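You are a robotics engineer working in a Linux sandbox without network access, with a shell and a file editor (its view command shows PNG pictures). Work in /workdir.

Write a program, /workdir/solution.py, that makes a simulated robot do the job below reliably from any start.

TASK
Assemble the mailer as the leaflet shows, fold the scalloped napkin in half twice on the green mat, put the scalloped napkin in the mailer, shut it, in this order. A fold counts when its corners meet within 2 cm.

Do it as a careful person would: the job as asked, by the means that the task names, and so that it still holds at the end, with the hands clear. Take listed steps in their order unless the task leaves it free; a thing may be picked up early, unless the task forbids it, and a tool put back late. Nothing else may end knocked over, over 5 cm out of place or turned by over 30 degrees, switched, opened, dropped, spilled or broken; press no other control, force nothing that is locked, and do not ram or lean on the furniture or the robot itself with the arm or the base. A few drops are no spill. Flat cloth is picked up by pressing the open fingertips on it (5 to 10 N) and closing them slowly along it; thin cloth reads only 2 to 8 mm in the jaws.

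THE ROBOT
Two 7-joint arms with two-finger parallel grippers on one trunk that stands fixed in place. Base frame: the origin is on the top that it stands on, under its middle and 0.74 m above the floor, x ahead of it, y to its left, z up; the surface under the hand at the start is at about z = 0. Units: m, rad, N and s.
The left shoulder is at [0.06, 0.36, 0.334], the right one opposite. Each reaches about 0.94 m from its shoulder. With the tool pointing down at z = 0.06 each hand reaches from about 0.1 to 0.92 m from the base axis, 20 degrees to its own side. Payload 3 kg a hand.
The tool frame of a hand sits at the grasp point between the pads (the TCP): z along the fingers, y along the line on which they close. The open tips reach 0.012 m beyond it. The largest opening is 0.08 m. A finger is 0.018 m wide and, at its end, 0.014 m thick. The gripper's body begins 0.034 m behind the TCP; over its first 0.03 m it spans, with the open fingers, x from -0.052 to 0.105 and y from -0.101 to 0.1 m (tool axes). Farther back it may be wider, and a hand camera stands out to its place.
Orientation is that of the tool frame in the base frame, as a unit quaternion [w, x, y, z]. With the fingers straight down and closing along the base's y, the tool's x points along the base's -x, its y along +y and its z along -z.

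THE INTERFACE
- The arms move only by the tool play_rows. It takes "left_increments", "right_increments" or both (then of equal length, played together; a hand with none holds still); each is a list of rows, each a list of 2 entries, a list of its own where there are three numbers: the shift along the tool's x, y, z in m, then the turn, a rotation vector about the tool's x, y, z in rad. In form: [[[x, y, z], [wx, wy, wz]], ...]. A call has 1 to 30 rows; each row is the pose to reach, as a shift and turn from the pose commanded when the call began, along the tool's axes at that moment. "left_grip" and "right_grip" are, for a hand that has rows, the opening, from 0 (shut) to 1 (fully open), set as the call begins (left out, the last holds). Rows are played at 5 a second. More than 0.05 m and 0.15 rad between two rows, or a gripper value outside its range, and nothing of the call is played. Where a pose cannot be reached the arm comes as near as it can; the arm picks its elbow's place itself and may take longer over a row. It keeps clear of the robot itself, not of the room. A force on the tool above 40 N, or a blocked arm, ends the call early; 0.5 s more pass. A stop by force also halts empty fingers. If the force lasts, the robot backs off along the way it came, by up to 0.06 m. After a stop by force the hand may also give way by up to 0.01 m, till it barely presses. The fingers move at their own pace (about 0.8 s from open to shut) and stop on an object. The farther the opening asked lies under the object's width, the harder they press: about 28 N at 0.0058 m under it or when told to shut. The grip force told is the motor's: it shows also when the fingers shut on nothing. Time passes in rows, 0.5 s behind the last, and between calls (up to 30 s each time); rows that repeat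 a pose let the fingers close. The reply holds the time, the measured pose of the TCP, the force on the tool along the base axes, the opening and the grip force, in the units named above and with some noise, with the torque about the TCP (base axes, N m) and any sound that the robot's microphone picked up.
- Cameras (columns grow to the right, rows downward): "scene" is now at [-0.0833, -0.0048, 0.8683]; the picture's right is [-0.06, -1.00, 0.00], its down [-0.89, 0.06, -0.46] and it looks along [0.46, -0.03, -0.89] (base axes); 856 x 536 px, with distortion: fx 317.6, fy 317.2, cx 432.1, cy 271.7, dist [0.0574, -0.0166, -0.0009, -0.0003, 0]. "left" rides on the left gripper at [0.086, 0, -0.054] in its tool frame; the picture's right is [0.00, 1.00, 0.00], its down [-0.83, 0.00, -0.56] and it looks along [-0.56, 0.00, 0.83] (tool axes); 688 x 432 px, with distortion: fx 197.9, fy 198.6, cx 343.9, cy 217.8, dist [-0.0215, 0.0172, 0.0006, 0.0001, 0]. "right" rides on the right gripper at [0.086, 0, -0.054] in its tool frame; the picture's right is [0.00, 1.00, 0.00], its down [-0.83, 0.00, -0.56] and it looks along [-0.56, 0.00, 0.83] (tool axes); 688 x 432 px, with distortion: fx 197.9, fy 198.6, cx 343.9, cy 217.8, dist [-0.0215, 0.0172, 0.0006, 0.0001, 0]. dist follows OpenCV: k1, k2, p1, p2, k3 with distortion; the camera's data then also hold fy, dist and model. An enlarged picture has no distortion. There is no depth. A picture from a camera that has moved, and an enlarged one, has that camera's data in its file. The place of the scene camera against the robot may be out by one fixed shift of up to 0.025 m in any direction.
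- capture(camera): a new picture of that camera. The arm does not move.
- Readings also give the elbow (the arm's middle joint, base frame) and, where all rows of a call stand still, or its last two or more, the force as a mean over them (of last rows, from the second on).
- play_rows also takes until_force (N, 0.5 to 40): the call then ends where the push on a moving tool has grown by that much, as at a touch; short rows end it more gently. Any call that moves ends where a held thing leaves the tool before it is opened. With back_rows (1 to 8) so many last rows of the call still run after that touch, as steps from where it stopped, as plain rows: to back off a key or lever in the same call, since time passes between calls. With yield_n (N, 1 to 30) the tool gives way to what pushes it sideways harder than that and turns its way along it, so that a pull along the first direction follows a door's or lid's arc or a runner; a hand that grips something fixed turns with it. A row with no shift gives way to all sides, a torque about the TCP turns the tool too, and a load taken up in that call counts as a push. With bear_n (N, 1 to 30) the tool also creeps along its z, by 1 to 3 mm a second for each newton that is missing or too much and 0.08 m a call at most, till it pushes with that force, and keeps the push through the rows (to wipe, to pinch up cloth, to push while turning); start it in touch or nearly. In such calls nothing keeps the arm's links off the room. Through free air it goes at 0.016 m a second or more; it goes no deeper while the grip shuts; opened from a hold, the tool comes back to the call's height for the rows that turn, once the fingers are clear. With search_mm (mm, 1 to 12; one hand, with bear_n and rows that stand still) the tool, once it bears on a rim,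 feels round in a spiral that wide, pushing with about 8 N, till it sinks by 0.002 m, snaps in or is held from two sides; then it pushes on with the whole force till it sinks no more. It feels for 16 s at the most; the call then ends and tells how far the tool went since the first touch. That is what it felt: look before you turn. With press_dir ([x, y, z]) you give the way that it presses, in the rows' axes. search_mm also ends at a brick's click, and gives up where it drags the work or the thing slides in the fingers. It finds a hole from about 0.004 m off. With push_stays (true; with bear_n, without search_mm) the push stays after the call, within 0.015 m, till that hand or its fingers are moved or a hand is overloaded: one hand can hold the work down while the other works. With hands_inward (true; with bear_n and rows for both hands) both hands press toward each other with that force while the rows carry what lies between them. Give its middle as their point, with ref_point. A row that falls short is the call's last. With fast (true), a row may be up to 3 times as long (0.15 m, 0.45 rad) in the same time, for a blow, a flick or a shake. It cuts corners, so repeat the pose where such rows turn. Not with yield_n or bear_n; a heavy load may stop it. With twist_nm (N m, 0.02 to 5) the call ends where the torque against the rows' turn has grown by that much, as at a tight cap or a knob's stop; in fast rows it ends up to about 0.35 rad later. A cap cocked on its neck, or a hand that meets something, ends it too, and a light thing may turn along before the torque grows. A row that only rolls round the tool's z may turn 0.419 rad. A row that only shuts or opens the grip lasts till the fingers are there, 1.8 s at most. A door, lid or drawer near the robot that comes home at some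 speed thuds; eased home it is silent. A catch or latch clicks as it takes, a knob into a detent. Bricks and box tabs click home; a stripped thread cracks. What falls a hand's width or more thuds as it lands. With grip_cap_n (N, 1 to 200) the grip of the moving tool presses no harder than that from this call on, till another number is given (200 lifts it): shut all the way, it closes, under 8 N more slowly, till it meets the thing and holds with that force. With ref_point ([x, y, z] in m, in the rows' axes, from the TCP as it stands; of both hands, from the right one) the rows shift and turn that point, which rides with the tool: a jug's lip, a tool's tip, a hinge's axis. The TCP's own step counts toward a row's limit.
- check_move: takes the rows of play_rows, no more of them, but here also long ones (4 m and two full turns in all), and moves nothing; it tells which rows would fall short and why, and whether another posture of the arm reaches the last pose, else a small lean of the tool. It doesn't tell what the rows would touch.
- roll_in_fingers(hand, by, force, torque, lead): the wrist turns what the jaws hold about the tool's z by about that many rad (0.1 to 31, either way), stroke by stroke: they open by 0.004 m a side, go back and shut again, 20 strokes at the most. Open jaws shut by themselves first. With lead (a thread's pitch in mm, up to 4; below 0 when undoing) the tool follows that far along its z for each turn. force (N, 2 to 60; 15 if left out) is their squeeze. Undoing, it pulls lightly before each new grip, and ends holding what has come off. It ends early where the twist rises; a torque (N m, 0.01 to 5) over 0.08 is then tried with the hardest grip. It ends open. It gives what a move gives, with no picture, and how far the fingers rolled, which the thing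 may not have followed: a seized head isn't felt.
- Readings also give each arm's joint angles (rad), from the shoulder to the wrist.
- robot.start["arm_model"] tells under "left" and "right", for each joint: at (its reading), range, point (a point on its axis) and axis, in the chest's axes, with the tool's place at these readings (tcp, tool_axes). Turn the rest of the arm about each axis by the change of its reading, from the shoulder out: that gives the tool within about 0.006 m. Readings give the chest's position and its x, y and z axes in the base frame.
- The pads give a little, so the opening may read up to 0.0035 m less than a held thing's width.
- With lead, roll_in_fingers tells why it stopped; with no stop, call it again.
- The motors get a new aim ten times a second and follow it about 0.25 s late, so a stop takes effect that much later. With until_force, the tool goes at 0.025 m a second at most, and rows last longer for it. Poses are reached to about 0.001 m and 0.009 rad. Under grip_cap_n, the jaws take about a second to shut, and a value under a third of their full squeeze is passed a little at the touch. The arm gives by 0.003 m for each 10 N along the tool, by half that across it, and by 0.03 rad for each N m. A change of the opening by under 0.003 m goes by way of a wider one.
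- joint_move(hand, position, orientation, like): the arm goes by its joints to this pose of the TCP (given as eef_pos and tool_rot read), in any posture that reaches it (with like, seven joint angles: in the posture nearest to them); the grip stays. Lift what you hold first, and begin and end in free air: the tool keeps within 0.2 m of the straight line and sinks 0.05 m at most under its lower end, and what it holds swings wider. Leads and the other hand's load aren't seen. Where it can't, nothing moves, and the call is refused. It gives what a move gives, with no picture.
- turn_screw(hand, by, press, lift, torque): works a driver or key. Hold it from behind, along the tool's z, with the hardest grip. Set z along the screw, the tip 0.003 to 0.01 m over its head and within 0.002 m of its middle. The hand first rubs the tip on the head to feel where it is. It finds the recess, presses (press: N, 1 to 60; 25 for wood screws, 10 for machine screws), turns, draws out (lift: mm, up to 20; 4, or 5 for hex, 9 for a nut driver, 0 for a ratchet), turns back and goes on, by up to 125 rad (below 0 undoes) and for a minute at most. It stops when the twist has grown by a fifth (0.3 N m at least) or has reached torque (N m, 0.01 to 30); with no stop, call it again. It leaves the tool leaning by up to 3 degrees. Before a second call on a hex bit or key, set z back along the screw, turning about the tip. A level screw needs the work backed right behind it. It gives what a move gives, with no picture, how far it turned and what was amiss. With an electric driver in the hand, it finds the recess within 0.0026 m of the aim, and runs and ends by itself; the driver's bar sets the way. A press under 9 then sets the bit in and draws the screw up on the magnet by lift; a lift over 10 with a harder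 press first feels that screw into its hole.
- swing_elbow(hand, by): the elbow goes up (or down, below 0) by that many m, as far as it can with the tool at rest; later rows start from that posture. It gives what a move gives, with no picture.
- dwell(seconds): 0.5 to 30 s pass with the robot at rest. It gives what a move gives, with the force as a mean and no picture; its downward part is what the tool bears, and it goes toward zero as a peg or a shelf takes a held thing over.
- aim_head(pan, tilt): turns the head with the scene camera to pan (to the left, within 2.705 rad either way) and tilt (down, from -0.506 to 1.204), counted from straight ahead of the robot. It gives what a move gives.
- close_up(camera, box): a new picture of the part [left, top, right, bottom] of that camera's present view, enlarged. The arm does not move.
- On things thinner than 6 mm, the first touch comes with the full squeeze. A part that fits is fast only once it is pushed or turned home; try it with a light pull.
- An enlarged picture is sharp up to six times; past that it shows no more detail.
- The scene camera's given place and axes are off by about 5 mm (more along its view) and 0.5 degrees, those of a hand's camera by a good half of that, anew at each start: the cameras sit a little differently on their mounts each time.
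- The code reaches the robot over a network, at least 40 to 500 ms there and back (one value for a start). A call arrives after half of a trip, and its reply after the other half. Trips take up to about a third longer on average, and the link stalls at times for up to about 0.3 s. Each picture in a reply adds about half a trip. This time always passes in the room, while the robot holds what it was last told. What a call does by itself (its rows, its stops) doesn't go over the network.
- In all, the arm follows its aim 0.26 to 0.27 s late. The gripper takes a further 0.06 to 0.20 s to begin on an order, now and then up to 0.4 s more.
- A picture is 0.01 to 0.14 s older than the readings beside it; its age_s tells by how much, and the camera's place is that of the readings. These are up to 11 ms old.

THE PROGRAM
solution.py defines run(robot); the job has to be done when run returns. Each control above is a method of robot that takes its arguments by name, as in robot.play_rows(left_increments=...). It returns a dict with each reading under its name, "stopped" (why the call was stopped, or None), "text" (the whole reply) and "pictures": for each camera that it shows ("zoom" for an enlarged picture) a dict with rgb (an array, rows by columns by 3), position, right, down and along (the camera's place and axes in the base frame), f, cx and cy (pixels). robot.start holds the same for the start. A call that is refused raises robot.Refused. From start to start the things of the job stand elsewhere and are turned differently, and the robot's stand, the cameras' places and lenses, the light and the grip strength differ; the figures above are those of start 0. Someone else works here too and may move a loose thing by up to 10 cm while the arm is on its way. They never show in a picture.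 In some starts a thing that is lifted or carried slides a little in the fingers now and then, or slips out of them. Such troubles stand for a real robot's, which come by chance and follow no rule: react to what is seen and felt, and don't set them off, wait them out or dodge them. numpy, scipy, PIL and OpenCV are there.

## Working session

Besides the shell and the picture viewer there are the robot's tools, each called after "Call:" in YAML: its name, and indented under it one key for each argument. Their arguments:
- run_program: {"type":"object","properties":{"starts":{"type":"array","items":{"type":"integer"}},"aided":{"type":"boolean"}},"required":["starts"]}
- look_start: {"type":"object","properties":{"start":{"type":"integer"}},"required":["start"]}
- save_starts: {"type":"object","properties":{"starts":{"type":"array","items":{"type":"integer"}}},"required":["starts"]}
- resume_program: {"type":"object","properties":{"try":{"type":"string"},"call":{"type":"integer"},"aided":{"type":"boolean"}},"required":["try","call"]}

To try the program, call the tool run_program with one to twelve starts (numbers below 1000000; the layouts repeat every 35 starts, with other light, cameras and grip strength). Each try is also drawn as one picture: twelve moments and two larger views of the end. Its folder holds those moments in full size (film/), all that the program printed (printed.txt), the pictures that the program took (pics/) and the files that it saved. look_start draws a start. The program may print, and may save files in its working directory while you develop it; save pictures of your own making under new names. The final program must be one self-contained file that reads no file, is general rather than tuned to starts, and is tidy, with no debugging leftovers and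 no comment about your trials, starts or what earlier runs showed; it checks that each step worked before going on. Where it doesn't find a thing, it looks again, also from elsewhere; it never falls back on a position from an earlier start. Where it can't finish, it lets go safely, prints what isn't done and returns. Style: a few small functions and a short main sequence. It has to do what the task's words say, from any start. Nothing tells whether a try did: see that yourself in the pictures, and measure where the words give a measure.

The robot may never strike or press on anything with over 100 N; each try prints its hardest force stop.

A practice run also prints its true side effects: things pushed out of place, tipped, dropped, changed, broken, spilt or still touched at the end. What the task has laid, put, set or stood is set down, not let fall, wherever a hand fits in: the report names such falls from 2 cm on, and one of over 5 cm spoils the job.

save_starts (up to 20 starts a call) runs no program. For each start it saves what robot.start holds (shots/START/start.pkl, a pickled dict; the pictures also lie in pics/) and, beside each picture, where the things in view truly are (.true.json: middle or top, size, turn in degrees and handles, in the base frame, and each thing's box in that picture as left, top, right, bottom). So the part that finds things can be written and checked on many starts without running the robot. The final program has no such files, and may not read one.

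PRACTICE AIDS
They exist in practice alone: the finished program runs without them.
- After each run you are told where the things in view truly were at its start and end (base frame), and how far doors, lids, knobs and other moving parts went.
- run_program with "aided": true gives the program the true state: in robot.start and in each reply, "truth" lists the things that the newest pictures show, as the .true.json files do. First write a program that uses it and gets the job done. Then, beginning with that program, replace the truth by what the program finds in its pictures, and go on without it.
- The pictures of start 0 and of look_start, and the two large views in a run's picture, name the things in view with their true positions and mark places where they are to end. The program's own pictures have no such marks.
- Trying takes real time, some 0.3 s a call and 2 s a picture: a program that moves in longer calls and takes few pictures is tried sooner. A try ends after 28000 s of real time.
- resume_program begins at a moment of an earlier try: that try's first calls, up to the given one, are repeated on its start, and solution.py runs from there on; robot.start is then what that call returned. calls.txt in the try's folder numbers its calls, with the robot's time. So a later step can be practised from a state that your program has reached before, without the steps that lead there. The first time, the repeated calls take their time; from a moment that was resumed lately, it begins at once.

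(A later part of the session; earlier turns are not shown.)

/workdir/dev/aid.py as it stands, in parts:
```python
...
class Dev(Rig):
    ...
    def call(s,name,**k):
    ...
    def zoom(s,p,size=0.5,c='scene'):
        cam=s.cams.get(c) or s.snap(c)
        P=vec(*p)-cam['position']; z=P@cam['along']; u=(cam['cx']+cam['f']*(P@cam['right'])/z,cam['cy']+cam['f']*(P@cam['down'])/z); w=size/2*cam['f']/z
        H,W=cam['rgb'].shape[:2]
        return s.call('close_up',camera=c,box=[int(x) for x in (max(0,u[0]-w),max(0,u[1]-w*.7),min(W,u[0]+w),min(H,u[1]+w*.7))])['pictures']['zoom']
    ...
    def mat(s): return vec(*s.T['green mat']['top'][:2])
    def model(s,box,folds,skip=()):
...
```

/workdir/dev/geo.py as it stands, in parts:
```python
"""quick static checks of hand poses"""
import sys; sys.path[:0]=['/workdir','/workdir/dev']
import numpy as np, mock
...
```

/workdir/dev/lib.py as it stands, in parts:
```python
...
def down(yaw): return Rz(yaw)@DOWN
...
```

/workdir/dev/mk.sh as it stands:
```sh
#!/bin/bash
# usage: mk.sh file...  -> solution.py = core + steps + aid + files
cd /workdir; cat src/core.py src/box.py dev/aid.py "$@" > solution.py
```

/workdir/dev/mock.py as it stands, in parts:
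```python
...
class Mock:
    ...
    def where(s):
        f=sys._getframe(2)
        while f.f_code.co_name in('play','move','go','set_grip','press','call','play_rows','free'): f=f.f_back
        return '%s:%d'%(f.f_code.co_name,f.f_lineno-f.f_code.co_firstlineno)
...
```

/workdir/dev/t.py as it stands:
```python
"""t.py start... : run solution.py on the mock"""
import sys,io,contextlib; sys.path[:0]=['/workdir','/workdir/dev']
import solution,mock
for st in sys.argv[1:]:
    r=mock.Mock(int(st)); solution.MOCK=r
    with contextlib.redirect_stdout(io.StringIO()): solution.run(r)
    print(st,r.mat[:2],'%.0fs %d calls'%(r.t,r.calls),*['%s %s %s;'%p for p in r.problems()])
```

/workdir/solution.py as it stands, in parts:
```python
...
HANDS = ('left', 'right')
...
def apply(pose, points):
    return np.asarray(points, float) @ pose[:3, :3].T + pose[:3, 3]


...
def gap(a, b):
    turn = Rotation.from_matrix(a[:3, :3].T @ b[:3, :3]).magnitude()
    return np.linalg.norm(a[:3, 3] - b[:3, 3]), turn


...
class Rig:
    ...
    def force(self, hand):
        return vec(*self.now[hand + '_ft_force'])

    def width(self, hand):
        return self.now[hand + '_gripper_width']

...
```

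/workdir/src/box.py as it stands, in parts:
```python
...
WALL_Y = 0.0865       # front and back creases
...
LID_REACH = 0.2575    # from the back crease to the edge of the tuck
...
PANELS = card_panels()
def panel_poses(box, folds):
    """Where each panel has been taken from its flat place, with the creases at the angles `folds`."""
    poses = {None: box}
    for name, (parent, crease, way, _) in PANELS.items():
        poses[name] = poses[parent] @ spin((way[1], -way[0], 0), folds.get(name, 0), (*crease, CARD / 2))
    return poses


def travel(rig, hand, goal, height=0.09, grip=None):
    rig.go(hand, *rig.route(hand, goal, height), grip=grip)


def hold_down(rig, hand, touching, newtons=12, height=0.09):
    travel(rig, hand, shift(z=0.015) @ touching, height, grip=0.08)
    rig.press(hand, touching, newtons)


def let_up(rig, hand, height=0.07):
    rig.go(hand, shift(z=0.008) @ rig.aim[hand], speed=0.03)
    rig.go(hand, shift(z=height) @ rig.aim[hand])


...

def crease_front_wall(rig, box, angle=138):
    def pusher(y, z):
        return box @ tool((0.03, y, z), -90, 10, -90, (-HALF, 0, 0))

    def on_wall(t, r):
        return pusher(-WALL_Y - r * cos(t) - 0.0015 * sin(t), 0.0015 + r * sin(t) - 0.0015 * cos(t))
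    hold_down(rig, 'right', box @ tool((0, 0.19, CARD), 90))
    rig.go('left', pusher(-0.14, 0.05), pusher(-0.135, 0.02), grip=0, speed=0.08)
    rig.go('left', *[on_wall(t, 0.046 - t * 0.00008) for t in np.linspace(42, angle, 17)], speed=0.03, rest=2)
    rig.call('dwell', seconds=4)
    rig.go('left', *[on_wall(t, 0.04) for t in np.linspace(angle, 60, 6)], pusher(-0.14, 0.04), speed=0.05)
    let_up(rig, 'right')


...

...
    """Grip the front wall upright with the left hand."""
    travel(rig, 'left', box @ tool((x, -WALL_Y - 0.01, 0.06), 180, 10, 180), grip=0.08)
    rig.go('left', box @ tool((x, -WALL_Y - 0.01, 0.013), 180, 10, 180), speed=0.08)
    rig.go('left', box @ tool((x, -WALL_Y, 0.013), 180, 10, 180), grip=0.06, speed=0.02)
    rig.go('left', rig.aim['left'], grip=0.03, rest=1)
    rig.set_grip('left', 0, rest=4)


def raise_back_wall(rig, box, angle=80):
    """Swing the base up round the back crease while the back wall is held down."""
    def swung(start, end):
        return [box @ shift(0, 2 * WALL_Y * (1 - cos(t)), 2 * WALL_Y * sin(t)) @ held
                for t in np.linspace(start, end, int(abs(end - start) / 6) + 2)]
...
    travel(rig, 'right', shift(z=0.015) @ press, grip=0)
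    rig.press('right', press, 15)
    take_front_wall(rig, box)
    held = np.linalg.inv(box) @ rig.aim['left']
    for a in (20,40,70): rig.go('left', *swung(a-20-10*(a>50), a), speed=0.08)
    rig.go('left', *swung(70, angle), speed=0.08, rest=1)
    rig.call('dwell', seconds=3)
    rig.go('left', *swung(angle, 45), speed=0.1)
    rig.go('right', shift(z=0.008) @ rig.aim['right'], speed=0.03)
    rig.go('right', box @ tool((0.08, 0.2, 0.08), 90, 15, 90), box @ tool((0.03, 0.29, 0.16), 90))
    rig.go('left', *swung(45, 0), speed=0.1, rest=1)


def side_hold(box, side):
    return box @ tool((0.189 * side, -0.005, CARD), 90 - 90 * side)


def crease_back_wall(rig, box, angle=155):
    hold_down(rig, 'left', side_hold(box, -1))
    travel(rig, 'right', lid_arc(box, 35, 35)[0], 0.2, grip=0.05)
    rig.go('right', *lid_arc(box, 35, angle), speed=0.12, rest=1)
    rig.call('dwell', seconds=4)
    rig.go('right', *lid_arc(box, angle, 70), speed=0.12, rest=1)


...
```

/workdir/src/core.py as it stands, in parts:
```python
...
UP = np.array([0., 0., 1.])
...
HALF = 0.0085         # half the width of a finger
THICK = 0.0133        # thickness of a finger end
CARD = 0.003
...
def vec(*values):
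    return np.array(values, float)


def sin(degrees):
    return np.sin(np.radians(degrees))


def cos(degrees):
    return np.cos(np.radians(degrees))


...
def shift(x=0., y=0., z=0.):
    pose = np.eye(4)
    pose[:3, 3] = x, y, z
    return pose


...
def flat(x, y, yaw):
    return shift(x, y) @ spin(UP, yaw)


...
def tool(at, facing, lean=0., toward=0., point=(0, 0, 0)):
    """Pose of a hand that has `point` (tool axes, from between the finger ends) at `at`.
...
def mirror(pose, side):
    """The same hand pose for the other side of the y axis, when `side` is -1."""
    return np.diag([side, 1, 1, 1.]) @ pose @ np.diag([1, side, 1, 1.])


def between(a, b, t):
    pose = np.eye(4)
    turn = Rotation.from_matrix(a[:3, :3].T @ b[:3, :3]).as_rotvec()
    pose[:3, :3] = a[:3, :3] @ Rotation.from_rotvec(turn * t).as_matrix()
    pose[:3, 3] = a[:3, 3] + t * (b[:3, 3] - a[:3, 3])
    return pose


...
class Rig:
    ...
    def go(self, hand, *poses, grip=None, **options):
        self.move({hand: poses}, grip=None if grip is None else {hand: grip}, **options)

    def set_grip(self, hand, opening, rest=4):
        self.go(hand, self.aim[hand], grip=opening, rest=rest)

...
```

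Call:
resume_program:
  try: "025_start12"
  call: 23
  aided: true

```text
start 12: the program ran to its end; ended at 146 s after 41 calls; force stops 0; side effects: post box left inner is still touched; picture: runs/035_start12/film.png
truly, at the start (base frame, m): mailer middle [0.408, -0.252, 0.002], turned 174.0 degrees; scalloped napkin middle [0.366, 0.179, 0.003], its own corners [[0.237, 0.301, 0.004], [0.243, 0.056, 0.004], [0.49, 0.061, 0.004], [0.484, 0.305, 0.004]], 100% lying open; green mat top [0.37, 0.18, 0.003], turned -90.0 degrees; mailer inside top [0.408, -0.256, 0.003], turned 174.0 degrees; mailer leaflet middle [0.639, 0.206, 0.133], turned -88.0 degrees; mailer left outer wall middle [0.53, -0.265, 0.002], turned to 0.0 degrees (shut 90.0, open 0.0); mailer back wall middle [0.396, -0.362, 0.002], turned to -0.0 degrees (shut 90.0, open 0.0); mailer left wall top middle [0.557, -0.269, 0.002], turned to 0.0 degrees (shut 90.0, open 0.0); mailer front wall middle [0.421, -0.142, 0.002], turned to 0.0 degrees (shut 90.0, open 0.0); mailer left back ear middle [0.529, -0.375, 0.002], turned to 0.0 degrees (shut 90.0, open 0.0); mailer left inner wall middle [0.584, -0.271, 0.002], turned to 0.0 degrees (shut 90.0, open 0.0); mailer left front ear middle [0.553, -0.158, 0.002], turned to -0.0 degrees (shut 90.0, open 0.0); mailer right outer wall middle [0.287, -0.238, 0.002], turned to 0.0 degrees (shut 90.0, open 0.0); mailer right wall top middle [0.259, -0.235, 0.002], turned to 0.0 degrees (shut 90.0, open 0.0); mailer right back ear middle [0.263, -0.346, 0.002], turned to 0.0 degrees (shut 90.0, open 0.0); mailer right front ear middle [0.287, -0.128, 0.002], turned to -0.0 degrees (shut 90.0, open 0.0)
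truly, at the end (base frame, m): mailer middle [0.349, -0.243, 0.002], turned -128.0 degrees; scalloped napkin middle [0.366, 0.179, 0.003], its own corners [[0.237, 0.301, 0.004], [0.243, 0.056, 0.004], [0.49, 0.061, 0.004], [0.484, 0.305, 0.004]], 100% lying open; green mat top [0.37, 0.18, 0.003], turned -90.0 degrees; mailer inside top [0.352, -0.246, 0.003], turned -128.0 degrees; mailer left inner wall middle [0.459, -0.105, 0.002], turned to 0.0 degrees (shut 90.0, open 0.0); mailer left wall top middle [0.442, -0.126, 0.002], turned to -0.0 degrees (shut 90.0, open 0.0); mailer left outer wall middle [0.425, -0.148, 0.002], turned to -0.0 degrees (shut 90.0, open 0.0); mailer left front ear middle [0.353, -0.075, 0.018], turned to -0.0 degrees (shut 90.0, open 0.0); mailer left back ear middle [0.515, -0.204, 0.014], turned to 0.3 degrees (shut 90.0, open 0.0); mailer tuck flap middle [0.576, -0.424, 0.127], turned to -0.0 degrees (shut 90.0, open 0.0); mailer lid middle [0.505, -0.368, 0.072], turned to -0.9 degrees (shut 90.0, open 0.0); mailer left lid wing middle [0.574, -0.289, 0.075], turned to 0.2 degrees (shut 90.0, open 0.0); mailer right lid wing middle [0.444, -0.452, 0.075], turned to 0.8 degrees (shut 90.0, open 0.0); mailer front wall middle [0.269, -0.179, 0.019], turned to 46.5 degrees (shut 90.0, open 0.0); mailer back wall middle [0.433, -0.31, 0.015], turned to 32.4 degrees (shut 90.0, open 0.0); mailer right back ear middle [0.349, -0.414, 0.014], turned to 0.3 degrees (shut 90.0, open 0.0)
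truly, parts that move: mailer left outer wall turns from 90 (shut) to 0 (open) degrees: 0 at the start, 0 to 0.5 on the way, -0 at the end; mailer back wall turns from 90 (shut) to 0 (open) degrees: -0 at the start, -0 to 77 on the way, 32.4 at the end; mailer left wall top turns from 90 (shut) to 0 (open) degrees: 0 at the start, 0 to 0 on the way, -0 at the end; mailer front wall turns from 90 (shut) to 0 (open) degrees: 0 at the start, 0 to 89.2 on the way, 46.5 at the end; mailer left back ear turns from 90 (shut) to 0 (open) degrees: 0 at the start, 0 to 0.3 on the way, 0.3 at the end; mailer left inner wall turns from 90 (shut) to 0 (open) degrees: 0 at the start, 0 to 0 on the way, 0 at the end; mailer left front ear turns from 90 (shut) to 0 (open) degrees: -0 at the start, -0 to -0 on the way, -0 at the end; mailer right outer wall turns from 90 (shut) to 0 (open) degrees: 0 at the start, 0 to 1.1 on the way, 0.8 at the end
#1 49s free:1 M=(409,-255,2,174,0) F=48
#2 52s run:2
#3 56s travel:1 L[0,0,0] w80
#4 57s take_fron:3
#5 59s take_fron:4 L[0,0,0] w60
#6 60s take_fron:5 M=(406,-268,2,172,0) L[0,0,0] w30
#7 63s take_fron:6 M=(411,-257,2,174,0) F=89 L[0,-1,6] w2
#8 67s slide_box:2 M=(373,-179,2,-140,0) L[1,-1,3] w2
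#9 70s release:1 M=(378,-187,2,-141,0) F=50 L[1,0,-1] w80
#10 72s release:2
#13 80s travel:1 R[0,0,-1] w0
#14 81s raise_bac:7
#15 83s raise_bac:7 R[-5,3,18] w0
#16 85s travel:1 M=(379,-187,2,-141,0) L[-1,0,0] w80 R[-5,2,19] w0
#17 86s take_fron:3 R[-5,2,18] w0
#18 88s take_fron:4 L[0,0,0] w60 R[-4,2,18] w0
#19 90s take_fron:5 M=(380,-187,3,-141,1) F=59 L[-1,1,0] w30 R[-4,2,18] w0
#20 92s take_fron:6 M=(380,-187,4,-141,2) F=87 B=2 L[0,-6,1] w3 R[-2,2,18] w0
#21 94s raise_bac:10 M=(383,-191,34,-141,21) F=67 B=21 L[0,-8,-5] w3 R[-3,3,19] w0
#22 96s raise_bac:10 M=(393,-202,59,-141,40) F=49 B=38 lid=2 L[-1,-7,-7] w3 R[-2,4,20] w0
#23 98s raise_bac:10 M=(416,-229,85,-142,68) F=22 B=66 L[-2,-3,-7] w3 R[-1,4,20] w0
#24 100s raise_bac:11 M=(425,-241,88,-142,78) F=13 B=77 L[-4,-2,-6] w3 R[1,5,18] w0
#25 104s raise_bac:12 L[-4,-2,-6] w3 R[0,4,18] w0
#26 106s raise_bac:13 M=(396,-206,64,-141,46) F=44 B=45 L[0,-6,-5] w3 R[-1,3,17] w0
#27 108s raise_bac:14 M=(397,-204,65,-141,46)
#28 110s raise_bac:15
#29 113s raise_bac:16 M=(380,-185,4,-141,2) F=87 B=34 lid=0
#31 117s slide_box:2 M=(346,-240,4,-128,1)
#32 119s release:1 M=(349,-243,2,-128,0) F=47 L[-1,-2,0] w80
#33 121s release:2
#34 123s travel:1 L[0,0,-1] w80
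#35 124s hold_down:2
#36 127s hold_down:2 L[-1,4,11] w80
#37 129s travel:1 B=32 L[-1,3,11] w80 R[0,0,0] w50
#38 135s crease_ba:3 L[-1,3,12] w80
#39 140s crease_ba:4 L[0,3,12] w80
#40 145s crease_ba:5 L[-1,4,11] w80
```

```bash
cd /workdir
python3 - <<'EOF'
s=open('src/box.py').read()
a=s.index("def crease_front_wall")
s=s[:a]+'''def take_front_wall(rig, box, x=-0.075):
    """Grip the front wall upright with the left hand."""
    def at(y, z):
        return box @ tool((x, -WALL_Y + y, z), 180, 10, 180)
    travel(rig, 'left', at(-0.01, 0.06), grip=0.08)
    rig.go('left', at(-0.01, 0.013), speed=0.08)
    rig.go('left', at(0, 0.013), grip=0.06, speed=0.02)
    rig.go('left', at(0, 0.013), grip=0.03, rest=1)
    rig.set_grip('left', 0, rest=4)


def release(rig, hand, opening=0.08, back=0.05):
    rig.set_grip(hand, opening)
    rig.go(hand, rig.aim[hand] @ shift(z=-back), speed=0.1)


def slide_box(rig, hand, box, target):
    held = np.linalg.inv(box) @ rig.aim[hand]
    rig.go(hand, *[between(box, target, t) @ held for t in np.linspace(0, 1, 9)[1:]], speed=0.08, rate=0.5, rest=1)
    return target


def sweep(start, end, step=6):
    return np.linspace(start, end, int(abs(end - start) / step) + 2)


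def raise_back_wall(rig, box, angle=72):
    """Swing the base up round the back crease while the back wall is held down."""
    def swung(start, end):
        return [box @ shift(0, 2 * WALL_Y - 0.171 * cos(t) - 0.002 * (1 - sin(t)), 0.171 * sin(t)) @ held
                for t in sweep(start, end)]
    press = box @ tool((0.08, 0.11, CARD + 0.002), 90, 28, 68, (HALF, 0, 0))
    travel(rig, 'right', shift(z=0.015) @ press, grip=0)
    rig.press('right', press, 15)
    take_front_wall(rig, box)
    held = np.linalg.inv(box) @ rig.aim['left']
    rig.go('left', *swung(0, angle), speed=0.08, rest=1)
    rig.call('dwell', seconds=3)
    rig.go('left', *swung(angle, 42), speed=0.1)
    rig.go('right', shift(z=0.008) @ rig.aim['right'], speed=0.03)
    rig.go('right', box @ tool((0.06, 0.22, 0.06), 90, 15, 90), box @ tool((0, 0.365, 0.07), 90), grip=0.05)
    rig.go('left', *swung(42, 0), speed=0.1, rest=1)
    rig.go('right', *lid_arc(box, 15, 112), speed=0.12, rest=1)
    rig.call('dwell', seconds=3)
    rig.go('right', *lid_arc(box, 112, 45), speed=0.15)


def lid_arc(box, start, end):
    """Poses of a hand behind the lid that take it from one slope to another."""
    poses = []
    for slope in sweep(start, end):
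        r = LID_REACH - np.interp(slope, (15, 30, 60, 112, 135, 155), (0.004, 0.01, 0.02, 0.03, 0.11, 0.14))
        lean = np.interp(slope, (15, 45, 100, 130, 155), (5, 12, 20, 20, 15))
        poses.append(box @ tool((0, WALL_Y + r * cos(slope), r * sin(slope)), 90, lean, 90, (-HALF, 0, 0)))
    return poses


def hand_of(side):
    return 'right' if side > 0 else 'left'


def hold_side(rig, box, side):
    hold_down(rig, hand_of(side), box @ mirror(tool((0.189, -0.005, CARD), 0), side), 14)


def crease_back_wall(rig, box, angle=155):
    travel(rig, 'right', lid_arc(box, 42, 42)[0], 0.2, grip=0.05)
    rig.go('right', *lid_arc(box, 42, angle), speed=0.12, rest=1)
    rig.call('dwell', seconds=4)
    rig.go('right', *lid_arc(box, angle, 70), speed=0.12, rest=1)
    rig.go('right', box @ tool((0.2, 0.17, 0.26), 60), box @ tool((0.21, 0.02, 0.15), 0))


def crease_front_wall(rig, box, angle=138):
    def pusher(y, z):
        return box @ tool((-0.03, y, z), -90, 10, -90, (-HALF, 0, 0))

    def on_wall(t, r):
        return pusher(-WALL_Y - r * cos(t) - 0.0015 * sin(t), 0.0015 + r * sin(t) - 0.0015 * cos(t))
    travel(rig, 'left', pusher(-0.14, 0.02), grip=0)
    rig.go('left', *[on_wall(t, 0.046 - t * 0.00008) for t in sweep(36, angle)], speed=0.03, rest=2)
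    rig.call('dwell', seconds=4)
    rig.go('left', *[on_wall(t, 0.04) for t in sweep(angle, 60, 15)], pusher(-0.13, 0.04), speed=0.05)


def fold_ear(rig, box, side, end, angle=150):
    """Fold an ear of the front (`end` -1) or back (1) wall far enough that it stays square."""
    def pusher(t, clear=0.):
        way, normal = vec(cos(t), -end * sin(t), 0), vec(sin(t), end * cos(t), 0)
        facing = -min(max(t, 0), 85) if end > 0 else 0
        pose = tool((0, 0, 0), facing, 22 if end > 0 else 8, facing)
        corners = [pose[:3, :3] @ (x, y * (THICK + 0.2 * z), -z) for x in (-HALF, HALF) for y in (-1, 1)
                   for z in (0, 0.018)]
        stand_off = CARD / 2 + clear - min(corner @ normal for corner in corners)
        at = vec(0.095, end * WALL_Y, 0.022) + 0.055 * way + stand_off * normal
        return box @ mirror(shift(*at) @ pose, side)
    hand = hand_of(side)
    travel(rig, hand, pusher(-5, 0.012), grip=0)
    rig.go(hand, *[pusher(t) for t in sweep(0, angle, 10)], speed=0.05, rest=1)
    rig.call('dwell', seconds=4)
    rig.go(hand, *[pusher(t) for t in sweep(angle, 70, 10)], speed=0.07)
    rig.go(hand, shift(z=0.06) @ rig.aim[hand])
'''
open('src/box.py','w').write(s)
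EOF
cat > dev/f2.py <<'EOF'
def run(robot):
    r=Dev(robot); mat=r.mat()
    box=r.box(flat(mat[0],mat[1]-0.36,220))
    raise_back_wall(r,box)
    r.zoom(box[:3,3]+UP*0.05,0.6)
    box=r.box(box)
    r.go('right',shift(z=0.08)@r.aim['right'])
    box=slide_box(r,'left',box,flat(mat[0]-0.02,mat[1]-0.42,245)); release(r,'left')
    box=r.box(box)
    hold_side(r,box,-1)
    crease_back_wall(r,box); r.model(box,{'back':85,'front':80})
    r.zoom(box[:3,3]+UP*0.05,0.6)
    let_up(r,'left'); box=r.box(box)
    hold_side(r,box,1)
    crease_front_wall(r,box)
    fold_ear(r,box,-1,-1); fold_ear(r,box,-1,1)
    r.zoom(box[:3,3]+UP*0.05,0.6)
    let_up(r,'right'); box=r.box(box)
    hold_side(r,box,-1)
    fold_ear(r,box,1,-1); fold_ear(r,box,1,1)
    r.zoom(box[:3,3]+UP*0.05,0.6)
EOF
bash dev/mk.sh dev/f2.py; python3 dev/t.py 12; sed -n 33,36p runs/035_start12/calls.txt
```

```text
12 [0.37 0.18] 197s 57 calls travel:1 r reach -0.305; travel:1 r joint4 0.02; travel:1 r rightwall -0.072; travel:1 r pole -0.028; travel:1 r self -0.019; travel:1 arms bulge/body 0.008; crease_back_wall:5 r reach -0.057; crease_back_wall:5 r joint4 0.02; crease_back_wall:5 r rightwall -0.034; crease_back_wall:5 r joint2 0.02; travel:1 r joint2 0.02; travel:1 r card lid -0.004; travel:1 r card ('wing', 1) -0.006; hold_down:2 r rightwall 0.006; travel:1 l card ('wing', -1) -0.004; fold_ear:13 l leaflet 0.02; fold_ear:13 l pole 0.009; fold_ear:15 l pole 0.01; let_up:1 r rightwall 0.013; let_up:2 r reach -0.254; let_up:2 r joint4 0.02; travel:1 r joint1 0.02; fold_ear:13 r reach -0.171; fold_ear:13 r joint1 0.02; fold_ear:13 r rightwall -0.069; fold_ear:13 r self -0.035; fold_ear:13 r card lid -0.002; fold_ear:13 r card tuck -0.015; fold_ear:13 r card ('wing', 1) -0.006; fold_ear:15 r reach -0.171; fold_ear:15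 r joint1 0.02; fold_ear:15 r self 0.019; fold_ear:15 r card lid -0.002; fold_ear:15 r card tuck -0.015; fold_ear:15 r card ('wing', 1) -0.006; fold_ear:15 r joint7 0.031; fold_ear:16 r reach -0.049; fold_ear:16 r self 0.017; travel:1 r joint6 0.02; fold_ear:13 r joint5 0.029; fold_ear:13 r joint3 0.02; fold_ear:15 r joint3 0.02; fold_ear:16 r joint3 0.02; fold_ear:16 r joint5 0.02;
33 71.8 s play_rows
34 72.2 s capture
35 72.8 s close_up
36 79.5 s play_rows
```

```bash
cd /workdir; cat > dev/place.py <<'EOF'
"""Where can the box stand for a phase? Batched IK over a grid of box poses."""
import sys; sys.path[:0]=['/workdir','/workdir/dev']
import numpy as np, mock, solution as S
from solution import *
from scipy.spatial.transform import Rotation as Ro
M=mock.Mock(12)
MATS=[(.32,.03),(.37,.03),(.32,.08),(.37,.08),(.32,.13),(.37,.13),(.37,.18),(.37,.23),(.37,.28)]
def fk(a,q):
    N=len(q); R=np.tile(np.eye(3),(N,1,1)); t=np.zeros((N,3)); P=[];A=[]
    for i in range(7):
        P.append(R@a.pt[i]+t); A.append(R@a.ax[i]); r=Ro.from_rotvec(np.outer(q[:,i]-a.at[i],a.ax[i])).as_matrix()
        t=t+np.einsum('nij,nj->ni',R,a.pt[i]-r@a.pt[i]); R=R@r
    return R@a.T0[:3,:3],R@a.T0[:3,3]+t,np.stack(P,1),np.stack(A,1)
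def ik(a,q,G,n,pull=.02):
    lo,hi=a.rng[:,0]+.02,a.rng[:,1]-.02
    for i in range(n):
        R,p,P,A=fk(a,q); e=np.c_[G[:,:3,3]-p,.3*Ro.from_matrix(G[:,:3,:3]@R.transpose(0,2,1)).as_rotvec()]
        J=np.concatenate([np.cross(A,p[:,None]-P),.3*A],2).transpose(0,2,1)
        W=np.clip(np.minimum(q-lo,hi-q)/.3,.02,1); JW=J*W[:,None]
        Ji=JW.transpose(0,2,1)@np.linalg.inv(JW@J.transpose(0,2,1)+1e-4*np.eye(6))
        g=(np.maximum(0,.5-(q-lo))-np.maximum(0,.5-(hi-q)))*.3; g[:,2]-=pull*q[:,2]
        d=np.einsum('nij,nj->ni',Ji,e)+(i<n-2)*np.einsum('nij,nj->ni',np.eye(7)-Ji@J,g)
        q=np.clip(q+d/np.maximum(1,abs(d).max(1,keepdims=True)/.3),lo,hi)
    R,p,P,A=fk(a,q)
    return q,np.linalg.norm(G[:,:3,3]-p,axis=1)+.2*Ro.from_matrix(G[:,:3,:3]@R.transpose(0,2,1)).magnitude(),(R,p,P,A)
def balls(a,f):
    R,p,P,A=f; z=R[:,:,2]; C=[];r=[]
    def seg(u,v,rad,n):
        for t in np.linspace(0,1,n): C.append(u+(v-u)*t); r.append(rad)
    P=P.transpose(1,0,2); A=A.transpose(1,0,2); o=.075*a.inw*A[5]
    seg(P[0]-[0,0,.22],P[0],.085,4); seg(P[1],P[2],.075,4); seg(P[3]-.055*A[3],P[3]+.055*A[3],.065,2); seg(P[5]+o+.15*(P[3]-P[5])/.39,P[5]+o,.05,3)
    seg(P[3],P[4],.065,6); seg(P[5]-.03*A[5],P[5]+.03*A[5],.06,2); seg(p-.25*z,p-.12*z,.052,4)
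    for y in(-.075,-.04,0,.04,.075):
        for x in(-.025,.01): C.append(p+R@[x,y,-.061]); r.append(.027)
    C.append(p+R@[.085,0,-.068]); r.append(.022)
    return np.stack(C,1),np.array(r)
def first(h,G):
    a=M.arm[h]; sg=1 if h=='left' else -1; d=G[:,:3,3]-.2*G[:,:3,2]-[.06,.36*sg,0]; az=np.arctan2(d[:,1],d[:,0])
    q=np.tile([0,.3,0,2.2,0,.64,0.],(len(G),1)); s1=np.sign(a.ax[0][2]); q[:,0]=az*s1
    R,p,P,A=fk(a,q); zt=G[:,:3,2]; ax=np.cross(zt,-UP); n=np.linalg.norm(ax,axis=1,keepdims=True)
    x=Ro.from_rotvec(ax/np.maximum(n,1e-9)*np.arctan2(n,-zt[:,2:3])).apply(G[:,:3,0])
    turn=np.arctan2(x[:,1],x[:,0])-np.arctan2(R[:,1,0],R[:,0,0]); mid=a.rng[6].mean()
    q[:,6]=(turn*np.sign(A[:,6,2])-mid+np.pi)%(2*np.pi)-np.pi+mid
    return ik(a,np.clip(q,a.rng[:,0]+.05,a.rng[:,1]-.05),G,14,.1)[0]
class Rec(Rig):
    def __init__(s): s.aim={h:None for h in HANDS}; s.keys=[]; s.new=set(); s.now={h+k:v for h in HANDS for k,v in(('_gripper_width',.003),('_ft_force',[0,0,0]))}
    def call(s,*a,**k): return {}
    def move(s,paths,*a,**k):
        for i in range(max(map(len,paths.values()))):
            for h,p in paths.items(): s.aim[h]=p[min(i,len(p)-1)]
            last=s.keys[-1][0] if s.keys else {}
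            if s.new or any(last.get(h) is None or gap(last[h],s.aim[h])[0]>.04 or gap(last[h],s.aim[h])[1]>.3 for h in paths): s.keys.append((dict(s.aim),s.new)); s.new=set()
    def route(s,h,goal,height): s.new={h}; return [goal]
def scan(step,folds,X,Y,YAW,high=None):
    """returns grid, {mat: margin}, {mat: reason}"""
    r=Rec(); step(r,np.eye(4))
    grid=np.array([(x,y,w) for x in X for y in Y for w in YAW]); B=np.array([flat(*g) for g in grid]); N=len(B)
    own={}; room={m:{} for m in MATS}; q={}; last={}; ball={}
    def lo(d,k,v): d[k]=np.minimum(d.get(k,9),v)
    def card(folds):
        out=[]
        for n,T in panel_poses(np.eye(4),folds).items():
            if n is not None: o=np.array(PANELS[n][3]); o=np.r_[o,(o+np.roll(o,1,0))/2,[o.mean(0)]]; out.append(apply(T,np.c_[o,np.zeros(len(o))]))
        return np.concatenate(out)
    def leaf(m,c,rad):
        edge=m[1]-(.285 if m==(.32,.08) else .23)
        dx=np.maximum(0,(m[0]+.165+.4*c[...,2]-c[...,0])*.93); dy=np.maximum(0,edge-c[...,1]); dz=np.maximum(0,c[...,2]-.265)
        return (np.sqrt(dx*dx+dy*dy+dz*dz)-rad).min(1)
    p=card(folds); C=np.einsum('nij,kj->nki',B[:,:3,:3],p)+B[:,None,:3,3]
    lo(own,'foot',np.maximum(C[...,0]-.15,abs(C[...,1]+.36)-.09).min(1)+.02)
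    for m in MATS:
        low=C[:,p[:,2]<.01]
        lo(room[m],'c-mat',np.maximum(abs(low[...,0]-m[0]),abs(low[...,1]-m[1])).min(1)-.158+.03); lo(room[m],'c-leaf',leaf(m,C,0)+.02)
        lo(room[m],'c-wall',np.minimum(m[0]+.38-C[...,0],C[...,1]-m[1]+.83).min(1))
    if high is not None:
        p=card(high); p=p[p[:,2]>.07]; H=np.einsum('nij,kj->nki',B[:,:3,:3],p)+B[:,None,:3,3]
    for aim,new in r.keys:
        for h in HANDS:
            if aim[h] is None or (last.get(h) is aim[h]): continue
            a=M.arm[h]; G=B@aim[h]; last[h]=aim[h]
            if h in new or h not in q: q[h]=first(h,G)
            q[h],e,f=ik(a,q[h],G,5); c,rad=ball[h]=balls(a,f); k=h[0]
            lo(own,k+'reach',np.where(e>.003,-e,1)); lo(own,k+'joint',np.minimum(q[h]-a.rng[:,0],a.rng[:,1]-q[h]).min(1)*.4-.01)
            lo(own,k+'self',(np.linalg.norm(c[:,19:,None]-c[:,None,:5],axis=3)-rad[19:,None]-rad[:5]).min((1,2)))
            if high is not None: lo(own,k+'card',(np.linalg.norm(c[:,8:21,None]-H[:,None],axis=3)-rad[8:21,None]).min((1,2))+.01)
            for m in MATS:
                lo(room[m],k+'back',(m[0]+.38-c[...,0]-rad).min(1)); lo(room[m],k+'right',(c[:,8:,1]-rad[8:]-m[1]+.83-.02*(np.arange(8,len(rad))<21)).min(1)); lo(room[m],k+'leaf',leaf(m,c[:,8:],rad[8:])+.01)
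        if len(ball)==2:
            (a,ra),(b,rb)=ball['left'],ball['right']; lo(own,'arms',(np.linalg.norm(a[:,8:,None]-b[:,None,4:],axis=3)-ra[8:,None]-rb[4:]).min((1,2))+.02)
    out={}
    for m in MATS:
        d=dict(own,**room[m]); K=list(d); V=np.array([d[k]*np.ones(N) for k in K]); out[m]=(V.min(0),np.array(K)[V.argmin(0)])
    return grid,out
def report(name,grid,out,good=.025):
    print(name)
    for m,(v,k) in out.items():
        i=v.argmax(); ok=grid[v>good]
        print('  ',m,'best %.3f %s'%(v[i],k[i]),grid[i].round(2).tolist(),'rel',(grid[i,:2]-m).round(2).tolist(),'n=%d'%len(ok),*(['X %.2f..%.2f Y %.2f..%.2f yaw %d..%d'%tuple(np.c_[ok.min(0),ok.max(0)].ravel())] if len(ok) else []))
def both(*outs):
    res={}
    for m in MATS:
        V=np.array([o[m][0] for o in outs]); res[m]=(V.min(0),np.choose(V.argmin(0),[o[m][1] for o in outs]))
    return res
GX,GY=np.arange(.29,.57,.03),np.arange(-.54,.03,.04)
EOF
cat > /tmp/p1.py <<'EOF'
import sys,time,pickle; sys.path[:0]=['/workdir/dev']
from place import *
W=np.arange(180,301,15); R={}; t=time.time()
up={'back':85,'front':80}
def d(r,b): hold_side(r,b,1); crease_front_wall(r,b); fold_ear(r,b,-1,-1); fold_ear(r,b,-1,1)
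def e(r,b): hold_side(r,b,-1); fold_ear(r,b,1,-1); fold_ear(r,b,1,1)
def c(r,b): hold_side(r,b,-1); crease_back_wall(r,b)
for n,f,fo,hi in(('a',raise_front_wall,{},None),('b',raise_back_wall,{'front':50},None),('c',c,{'front':50,'back':55},None),('d',d,up,up),('e',e,up,up)):
    g,R[n]=scan(f,fo,GX,GY,W,hi); report(n+' %.0fs'%(time.time()-t),g,R[n])
report('ab',g,both(R['a'],R['b'])); report('de',g,both(R['d'],R['e']));report('cde',g,both(R['c'],R['d'],R['e']))
pickle.dump((g,R),open('/tmp/R.pkl','wb'))
EOF
python3 - <<'EOF'
s=open('/workdir/src/box.py').read()
s=s.replace("""    rig.go('right', box @ tool((0.2, 0.17, 0.26), 60), box @ tool((0.21, 0.02, 0.15), 0))\n""","")
open('/workdir/src/box.py','w').write(s)
EOF
bash dev/mk.sh dev/f2.py; time python3 /tmp/p1.py
```

```text
a 1s
   (0.32, 0.03) best 0.037 c-leaf [0.41, -0.38, 195.0] rel [0.09, -0.41] n=4 X 0.41..0.44 Y -0.42..-0.38 yaw 180..195
   (0.37, 0.03) best 0.042 rjoint [0.41, -0.38, 180.0] rel [0.04, -0.41] n=17 X 0.38..0.50 Y -0.42..-0.34 yaw 180..210
   (0.32, 0.08) best 0.024 c-leaf [0.38, -0.38, 210.0] rel [0.06, -0.46] n=0
   (0.37, 0.08) best 0.055 lleaf [0.41, -0.34, 180.0] rel [0.04, -0.42] n=18 X 0.38..0.50 Y -0.38..-0.30 yaw 180..225
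   (0.32, 0.13) best 0.049 rjoint [0.41, -0.3, 195.0] rel [0.09, -0.43] n=7 X 0.38..0.44 Y -0.34..-0.26 yaw 180..225
   (0.37, 0.13) best 0.056 c-wall [0.41, -0.3, 180.0] rel [0.04, -0.43] n=18 X 0.38..0.47 Y -0.34..-0.26 yaw 180..225
   (0.37, 0.18) best 0.054 lleaf [0.41, -0.22, 180.0] rel [0.04, -0.4] n=24 X 0.35..0.47 Y -0.30..-0.14 yaw 180..240
   (0.37, 0.23) best 0.054 lleaf [0.41, -0.18, 180.0] rel [0.04, -0.41] n=32 X 0.32..0.50 Y -0.26..-0.06 yaw 180..255
   (0.37, 0.28) best 0.062 arms [0.38, -0.14, 180.0] rel [0.01, -0.42] n=28 X 0.29..0.50 Y -0.18..-0.02 yaw 180..255
b 3s
   (0.32, 0.03) best 0.017 foot [0.32, -0.42, 225.0] rel [-0.0, -0.45] n=0
   (0.37, 0.03) best 0.031 foot [0.29, -0.46, 240.0] rel [-0.08, -0.49] n=1 X 0.29..0.29 Y -0.46..-0.46 yaw 240..240
   (0.32, 0.08) best 0.016 lleaf [0.38, -0.22, 210.0] rel [0.06, -0.3] n=0
   (0.37, 0.08) best 0.030 c-leaf [0.38, -0.3, 210.0] rel [0.01, -0.38] n=1 X 0.38..0.38 Y -0.30..-0.30 yaw 210..210
   (0.32, 0.13) best 0.020 c-leaf [0.35, -0.22, 210.0] rel [0.03, -0.35] n=0
   (0.37, 0.13) best 0.028 rright [0.38, -0.26, 210.0] rel [0.01, -0.39] n=1 X 0.38..0.38 Y -0.26..-0.26 yaw 210..210
   (0.37, 0.18) best 0.037 foot [0.35, -0.18, 210.0] rel [-0.02, -0.36] n=2 X 0.35..0.35 Y -0.18..-0.18 yaw 210..225
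   (0.37, 0.23) best 0.047 arms [0.35, -0.14, 210.0] rel [-0.02, -0.37] n=8 X 0.29..0.35 Y -0.18..-0.10 yaw 210..225
   (0.37, 0.28) best 0.053 arms [0.35, -0.1, 225.0] rel [-0.02, -0.38] n=15 X 0.29..0.38 Y -0.26..-0.06 yaw 195..300
c 4s
   (0.32, 0.03) best 0.033 rback [0.32, -0.5, 240.0] rel [-0.0, -0.53] n=3 X 0.32..0.32 Y -0.50..-0.46 yaw 225..240
   (0.37, 0.03) best 0.050 arms [0.35, -0.46, 240.0] rel [-0.02, -0.49] n=10 X 0.32..0.35 Y -0.50..-0.34 yaw 225..255
   (0.32, 0.08) best 0.028 rjoint [0.32, -0.46, 240.0] rel [-0.0, -0.54] n=1 X 0.32..0.32 Y -0.46..-0.46 yaw 240..240
   (0.37, 0.08) best 0.049 rjoint [0.35, -0.42, 240.0] rel [-0.02, -0.5] n=10 X 0.32..0.38 Y -0.50..-0.30 yaw 225..255
   (0.32, 0.13) best 0.028 rback [0.38, -0.34, 225.0] rel [0.06, -0.47] n=2 X 0.38..0.38 Y -0.38..-0.34 yaw 225..225
   (0.37, 0.13) best 0.041 rjoint [0.35, -0.38, 240.0] rel [-0.02, -0.51] n=10 X 0.32..0.41 Y -0.46..-0.26 yaw 225..270
   (0.37, 0.18) best 0.041 lleaf [0.38, -0.3, 225.0] rel [0.01, -0.48] n=13 X 0.29..0.41 Y -0.38..-0.18 yaw 225..285
   (0.37, 0.23) best 0.046 rback [0.32, -0.22, 285.0] rel [-0.05, -0.45] n=24 X 0.29..0.41 Y -0.30..-0.14 yaw 225..300
   (0.37, 0.28) best 0.055 arms [0.29, -0.14, 285.0] rel [-0.08, -0.42] n=38 X 0.29..0.35 Y -0.26..-0.10 yaw 225..300
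d 7s
   (0.32, 0.03) best 0.019 arms [0.35, -0.46, 255.0] rel [0.03, -0.49] n=0
   (0.37, 0.03) best 0.030 c-mat [0.41, -0.34, 300.0] rel [0.04, -0.37] n=1 X 0.41..0.41 Y -0.34..-0.34 yaw 300..300
   (0.32, 0.08) best 0.026 arms [0.38, -0.3, 300.0] rel [0.06, -0.38] n=1 X 0.38..0.38 Y -0.30..-0.30 yaw 300..300
   (0.37, 0.08) best 0.036 arms [0.38, -0.42, 255.0] rel [0.01, -0.5] n=6 X 0.38..0.41 Y -0.42..-0.30 yaw 255..300
   (0.32, 0.13) best 0.029 lleaf [0.38, -0.26, 300.0] rel [0.06, -0.39] n=4 X 0.35..0.41 Y -0.38..-0.26 yaw 255..300
   (0.37, 0.13) best 0.035 rright [0.38, -0.38, 255.0] rel [0.01, -0.51] n=12 X 0.35..0.41 Y -0.38..-0.26 yaw 255..300
   (0.37, 0.18) best 0.039 arms [0.35, -0.22, 285.0] rel [-0.02, -0.4] n=13 X 0.35..0.41 Y -0.34..-0.22 yaw 270..300
   (0.37, 0.23) best 0.042 lleaf [0.38, -0.26, 270.0] rel [0.01, -0.49] n=16 X 0.32..0.41 Y -0.30..-0.18 yaw 270..300
   (0.37, 0.28) best 0.037 arms [0.32, -0.18, 300.0] rel [-0.05, -0.46] n=11 X 0.32..0.41 Y -0.22..-0.18 yaw 270..300
e 8s
   (0.32, 0.03) best 0.016 rcard [0.35, -0.46, 270.0] rel [0.03, -0.49] n=0
   (0.37, 0.03) best 0.016 rcard [0.44, -0.38, 300.0] rel [0.07, -0.41] n=0
   (0.32, 0.08) best 0.015 rcard [0.38, -0.42, 285.0] rel [0.06, -0.5] n=0
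   (0.37, 0.08) best 0.016 rcard [0.44, -0.38, 300.0] rel [0.07, -0.46] n=0
   (0.32, 0.13) best 0.015 rcard [0.35, -0.3, 300.0] rel [0.03, -0.43] n=0
   (0.37, 0.13) best 0.016 rcard [0.44, -0.38, 300.0] rel [0.07, -0.51] n=0
   (0.37, 0.18) best 0.015 rcard [0.35, -0.3, 300.0] rel [-0.02, -0.48] n=0
   (0.37, 0.23) best 0.014 rcard [0.44, -0.14, 270.0] rel [0.07, -0.37] n=0
   (0.37, 0.28) best 0.018 rcard [0.44, -0.1, 270.0] rel [0.07, -0.38] n=0
ab
   (0.32, 0.03) best 0.016 lleaf [0.38, -0.34, 210.0] rel [0.06, -0.37] n=0
   (0.37, 0.03) best 0.022 rjoint [0.38, -0.34, 210.0] rel [0.01, -0.37] n=0
   (0.32, 0.08) best 0.013 rjoint [0.38, -0.3, 210.0] rel [0.06, -0.38] n=0
   (0.37, 0.08) best 0.025 rback [0.38, -0.3, 225.0] rel [0.01, -0.38] n=0
   (0.32, 0.13) best 0.008 rright [0.38, -0.22, 180.0] rel [0.06, -0.35] n=0
   (0.37, 0.13) best 0.025 rback [0.38, -0.3, 225.0] rel [0.01, -0.43] n=0
   (0.37, 0.18) best 0.025 rback [0.38, -0.26, 225.0] rel [0.01, -0.44] n=0
   (0.37, 0.23) best 0.025 rback [0.38, -0.22, 225.0] rel [0.01, -0.45] n=0
   (0.37, 0.28) best 0.030 rjoint [0.29, -0.1, 240.0] rel [-0.08, -0.38] n=1 X 0.29..0.29 Y -0.10..-0.10 yaw 240..240
de
   (0.32, 0.03) best 0.015 arms [0.38, -0.34, 300.0] rel [0.06, -0.37] n=0
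   (0.37, 0.03) best 0.015 arms [0.38, -0.34, 300.0] rel [0.01, -0.37] n=0
   (0.32, 0.08) best 0.015 arms [0.38, -0.34, 300.0] rel [0.06, -0.42] n=0
   (0.37, 0.08) best 0.015 arms [0.38, -0.34, 300.0] rel [0.01, -0.42] n=0
   (0.32, 0.13) best 0.015 arms [0.38, -0.34, 300.0] rel [0.06, -0.47] n=0
   (0.37, 0.13) best 0.015 arms [0.38, -0.34, 300.0] rel [0.01, -0.47] n=0
   (0.37, 0.18) best 0.015 arms [0.38, -0.34, 300.0] rel [0.01, -0.52] n=0
   (0.37, 0.23) best 0.014 rcard [0.35, -0.26, 300.0] rel [-0.02, -0.49] n=0
   (0.37, 0.28) best 0.011 rcard [0.35, -0.22, 300.0] rel [-0.02, -0.5] n=0
cde
   (0.32, 0.03) best -0.007 rreach [0.32, -0.46, 255.0] rel [-0.0, -0.49] n=0
   (0.37, 0.03) best 0.013 rcard [0.35, -0.46, 255.0] rel [-0.02, -0.49] n=0
   (0.32, 0.08) best -0.010 arms [0.32, -0.42, 285.0] rel [-0.0, -0.5] n=0
   (0.37, 0.08) best 0.010 arms [0.35, -0.38, 285.0] rel [-0.02, -0.46] n=0
   (0.32, 0.13) best 0.002 arms [0.35, -0.34, 300.0] rel [0.03, -0.47] n=0
   (0.37, 0.13) best 0.015 arms [0.38, -0.34, 300.0] rel [0.01, -0.47] n=0
   (0.37, 0.18) best 0.015 arms [0.38, -0.34, 300.0] rel [0.01, -0.52] n=0
   (0.37, 0.23) best 0.014 rcard [0.35, -0.26, 300.0] rel [-0.02, -0.49] n=0
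   (0.37, 0.28) best 0.011 rcard [0.35, -0.22, 300.0] rel [-0.02, -0.5] n=0
real	0m8.637s
user	0m8.324s
sys	0m0.512s
```

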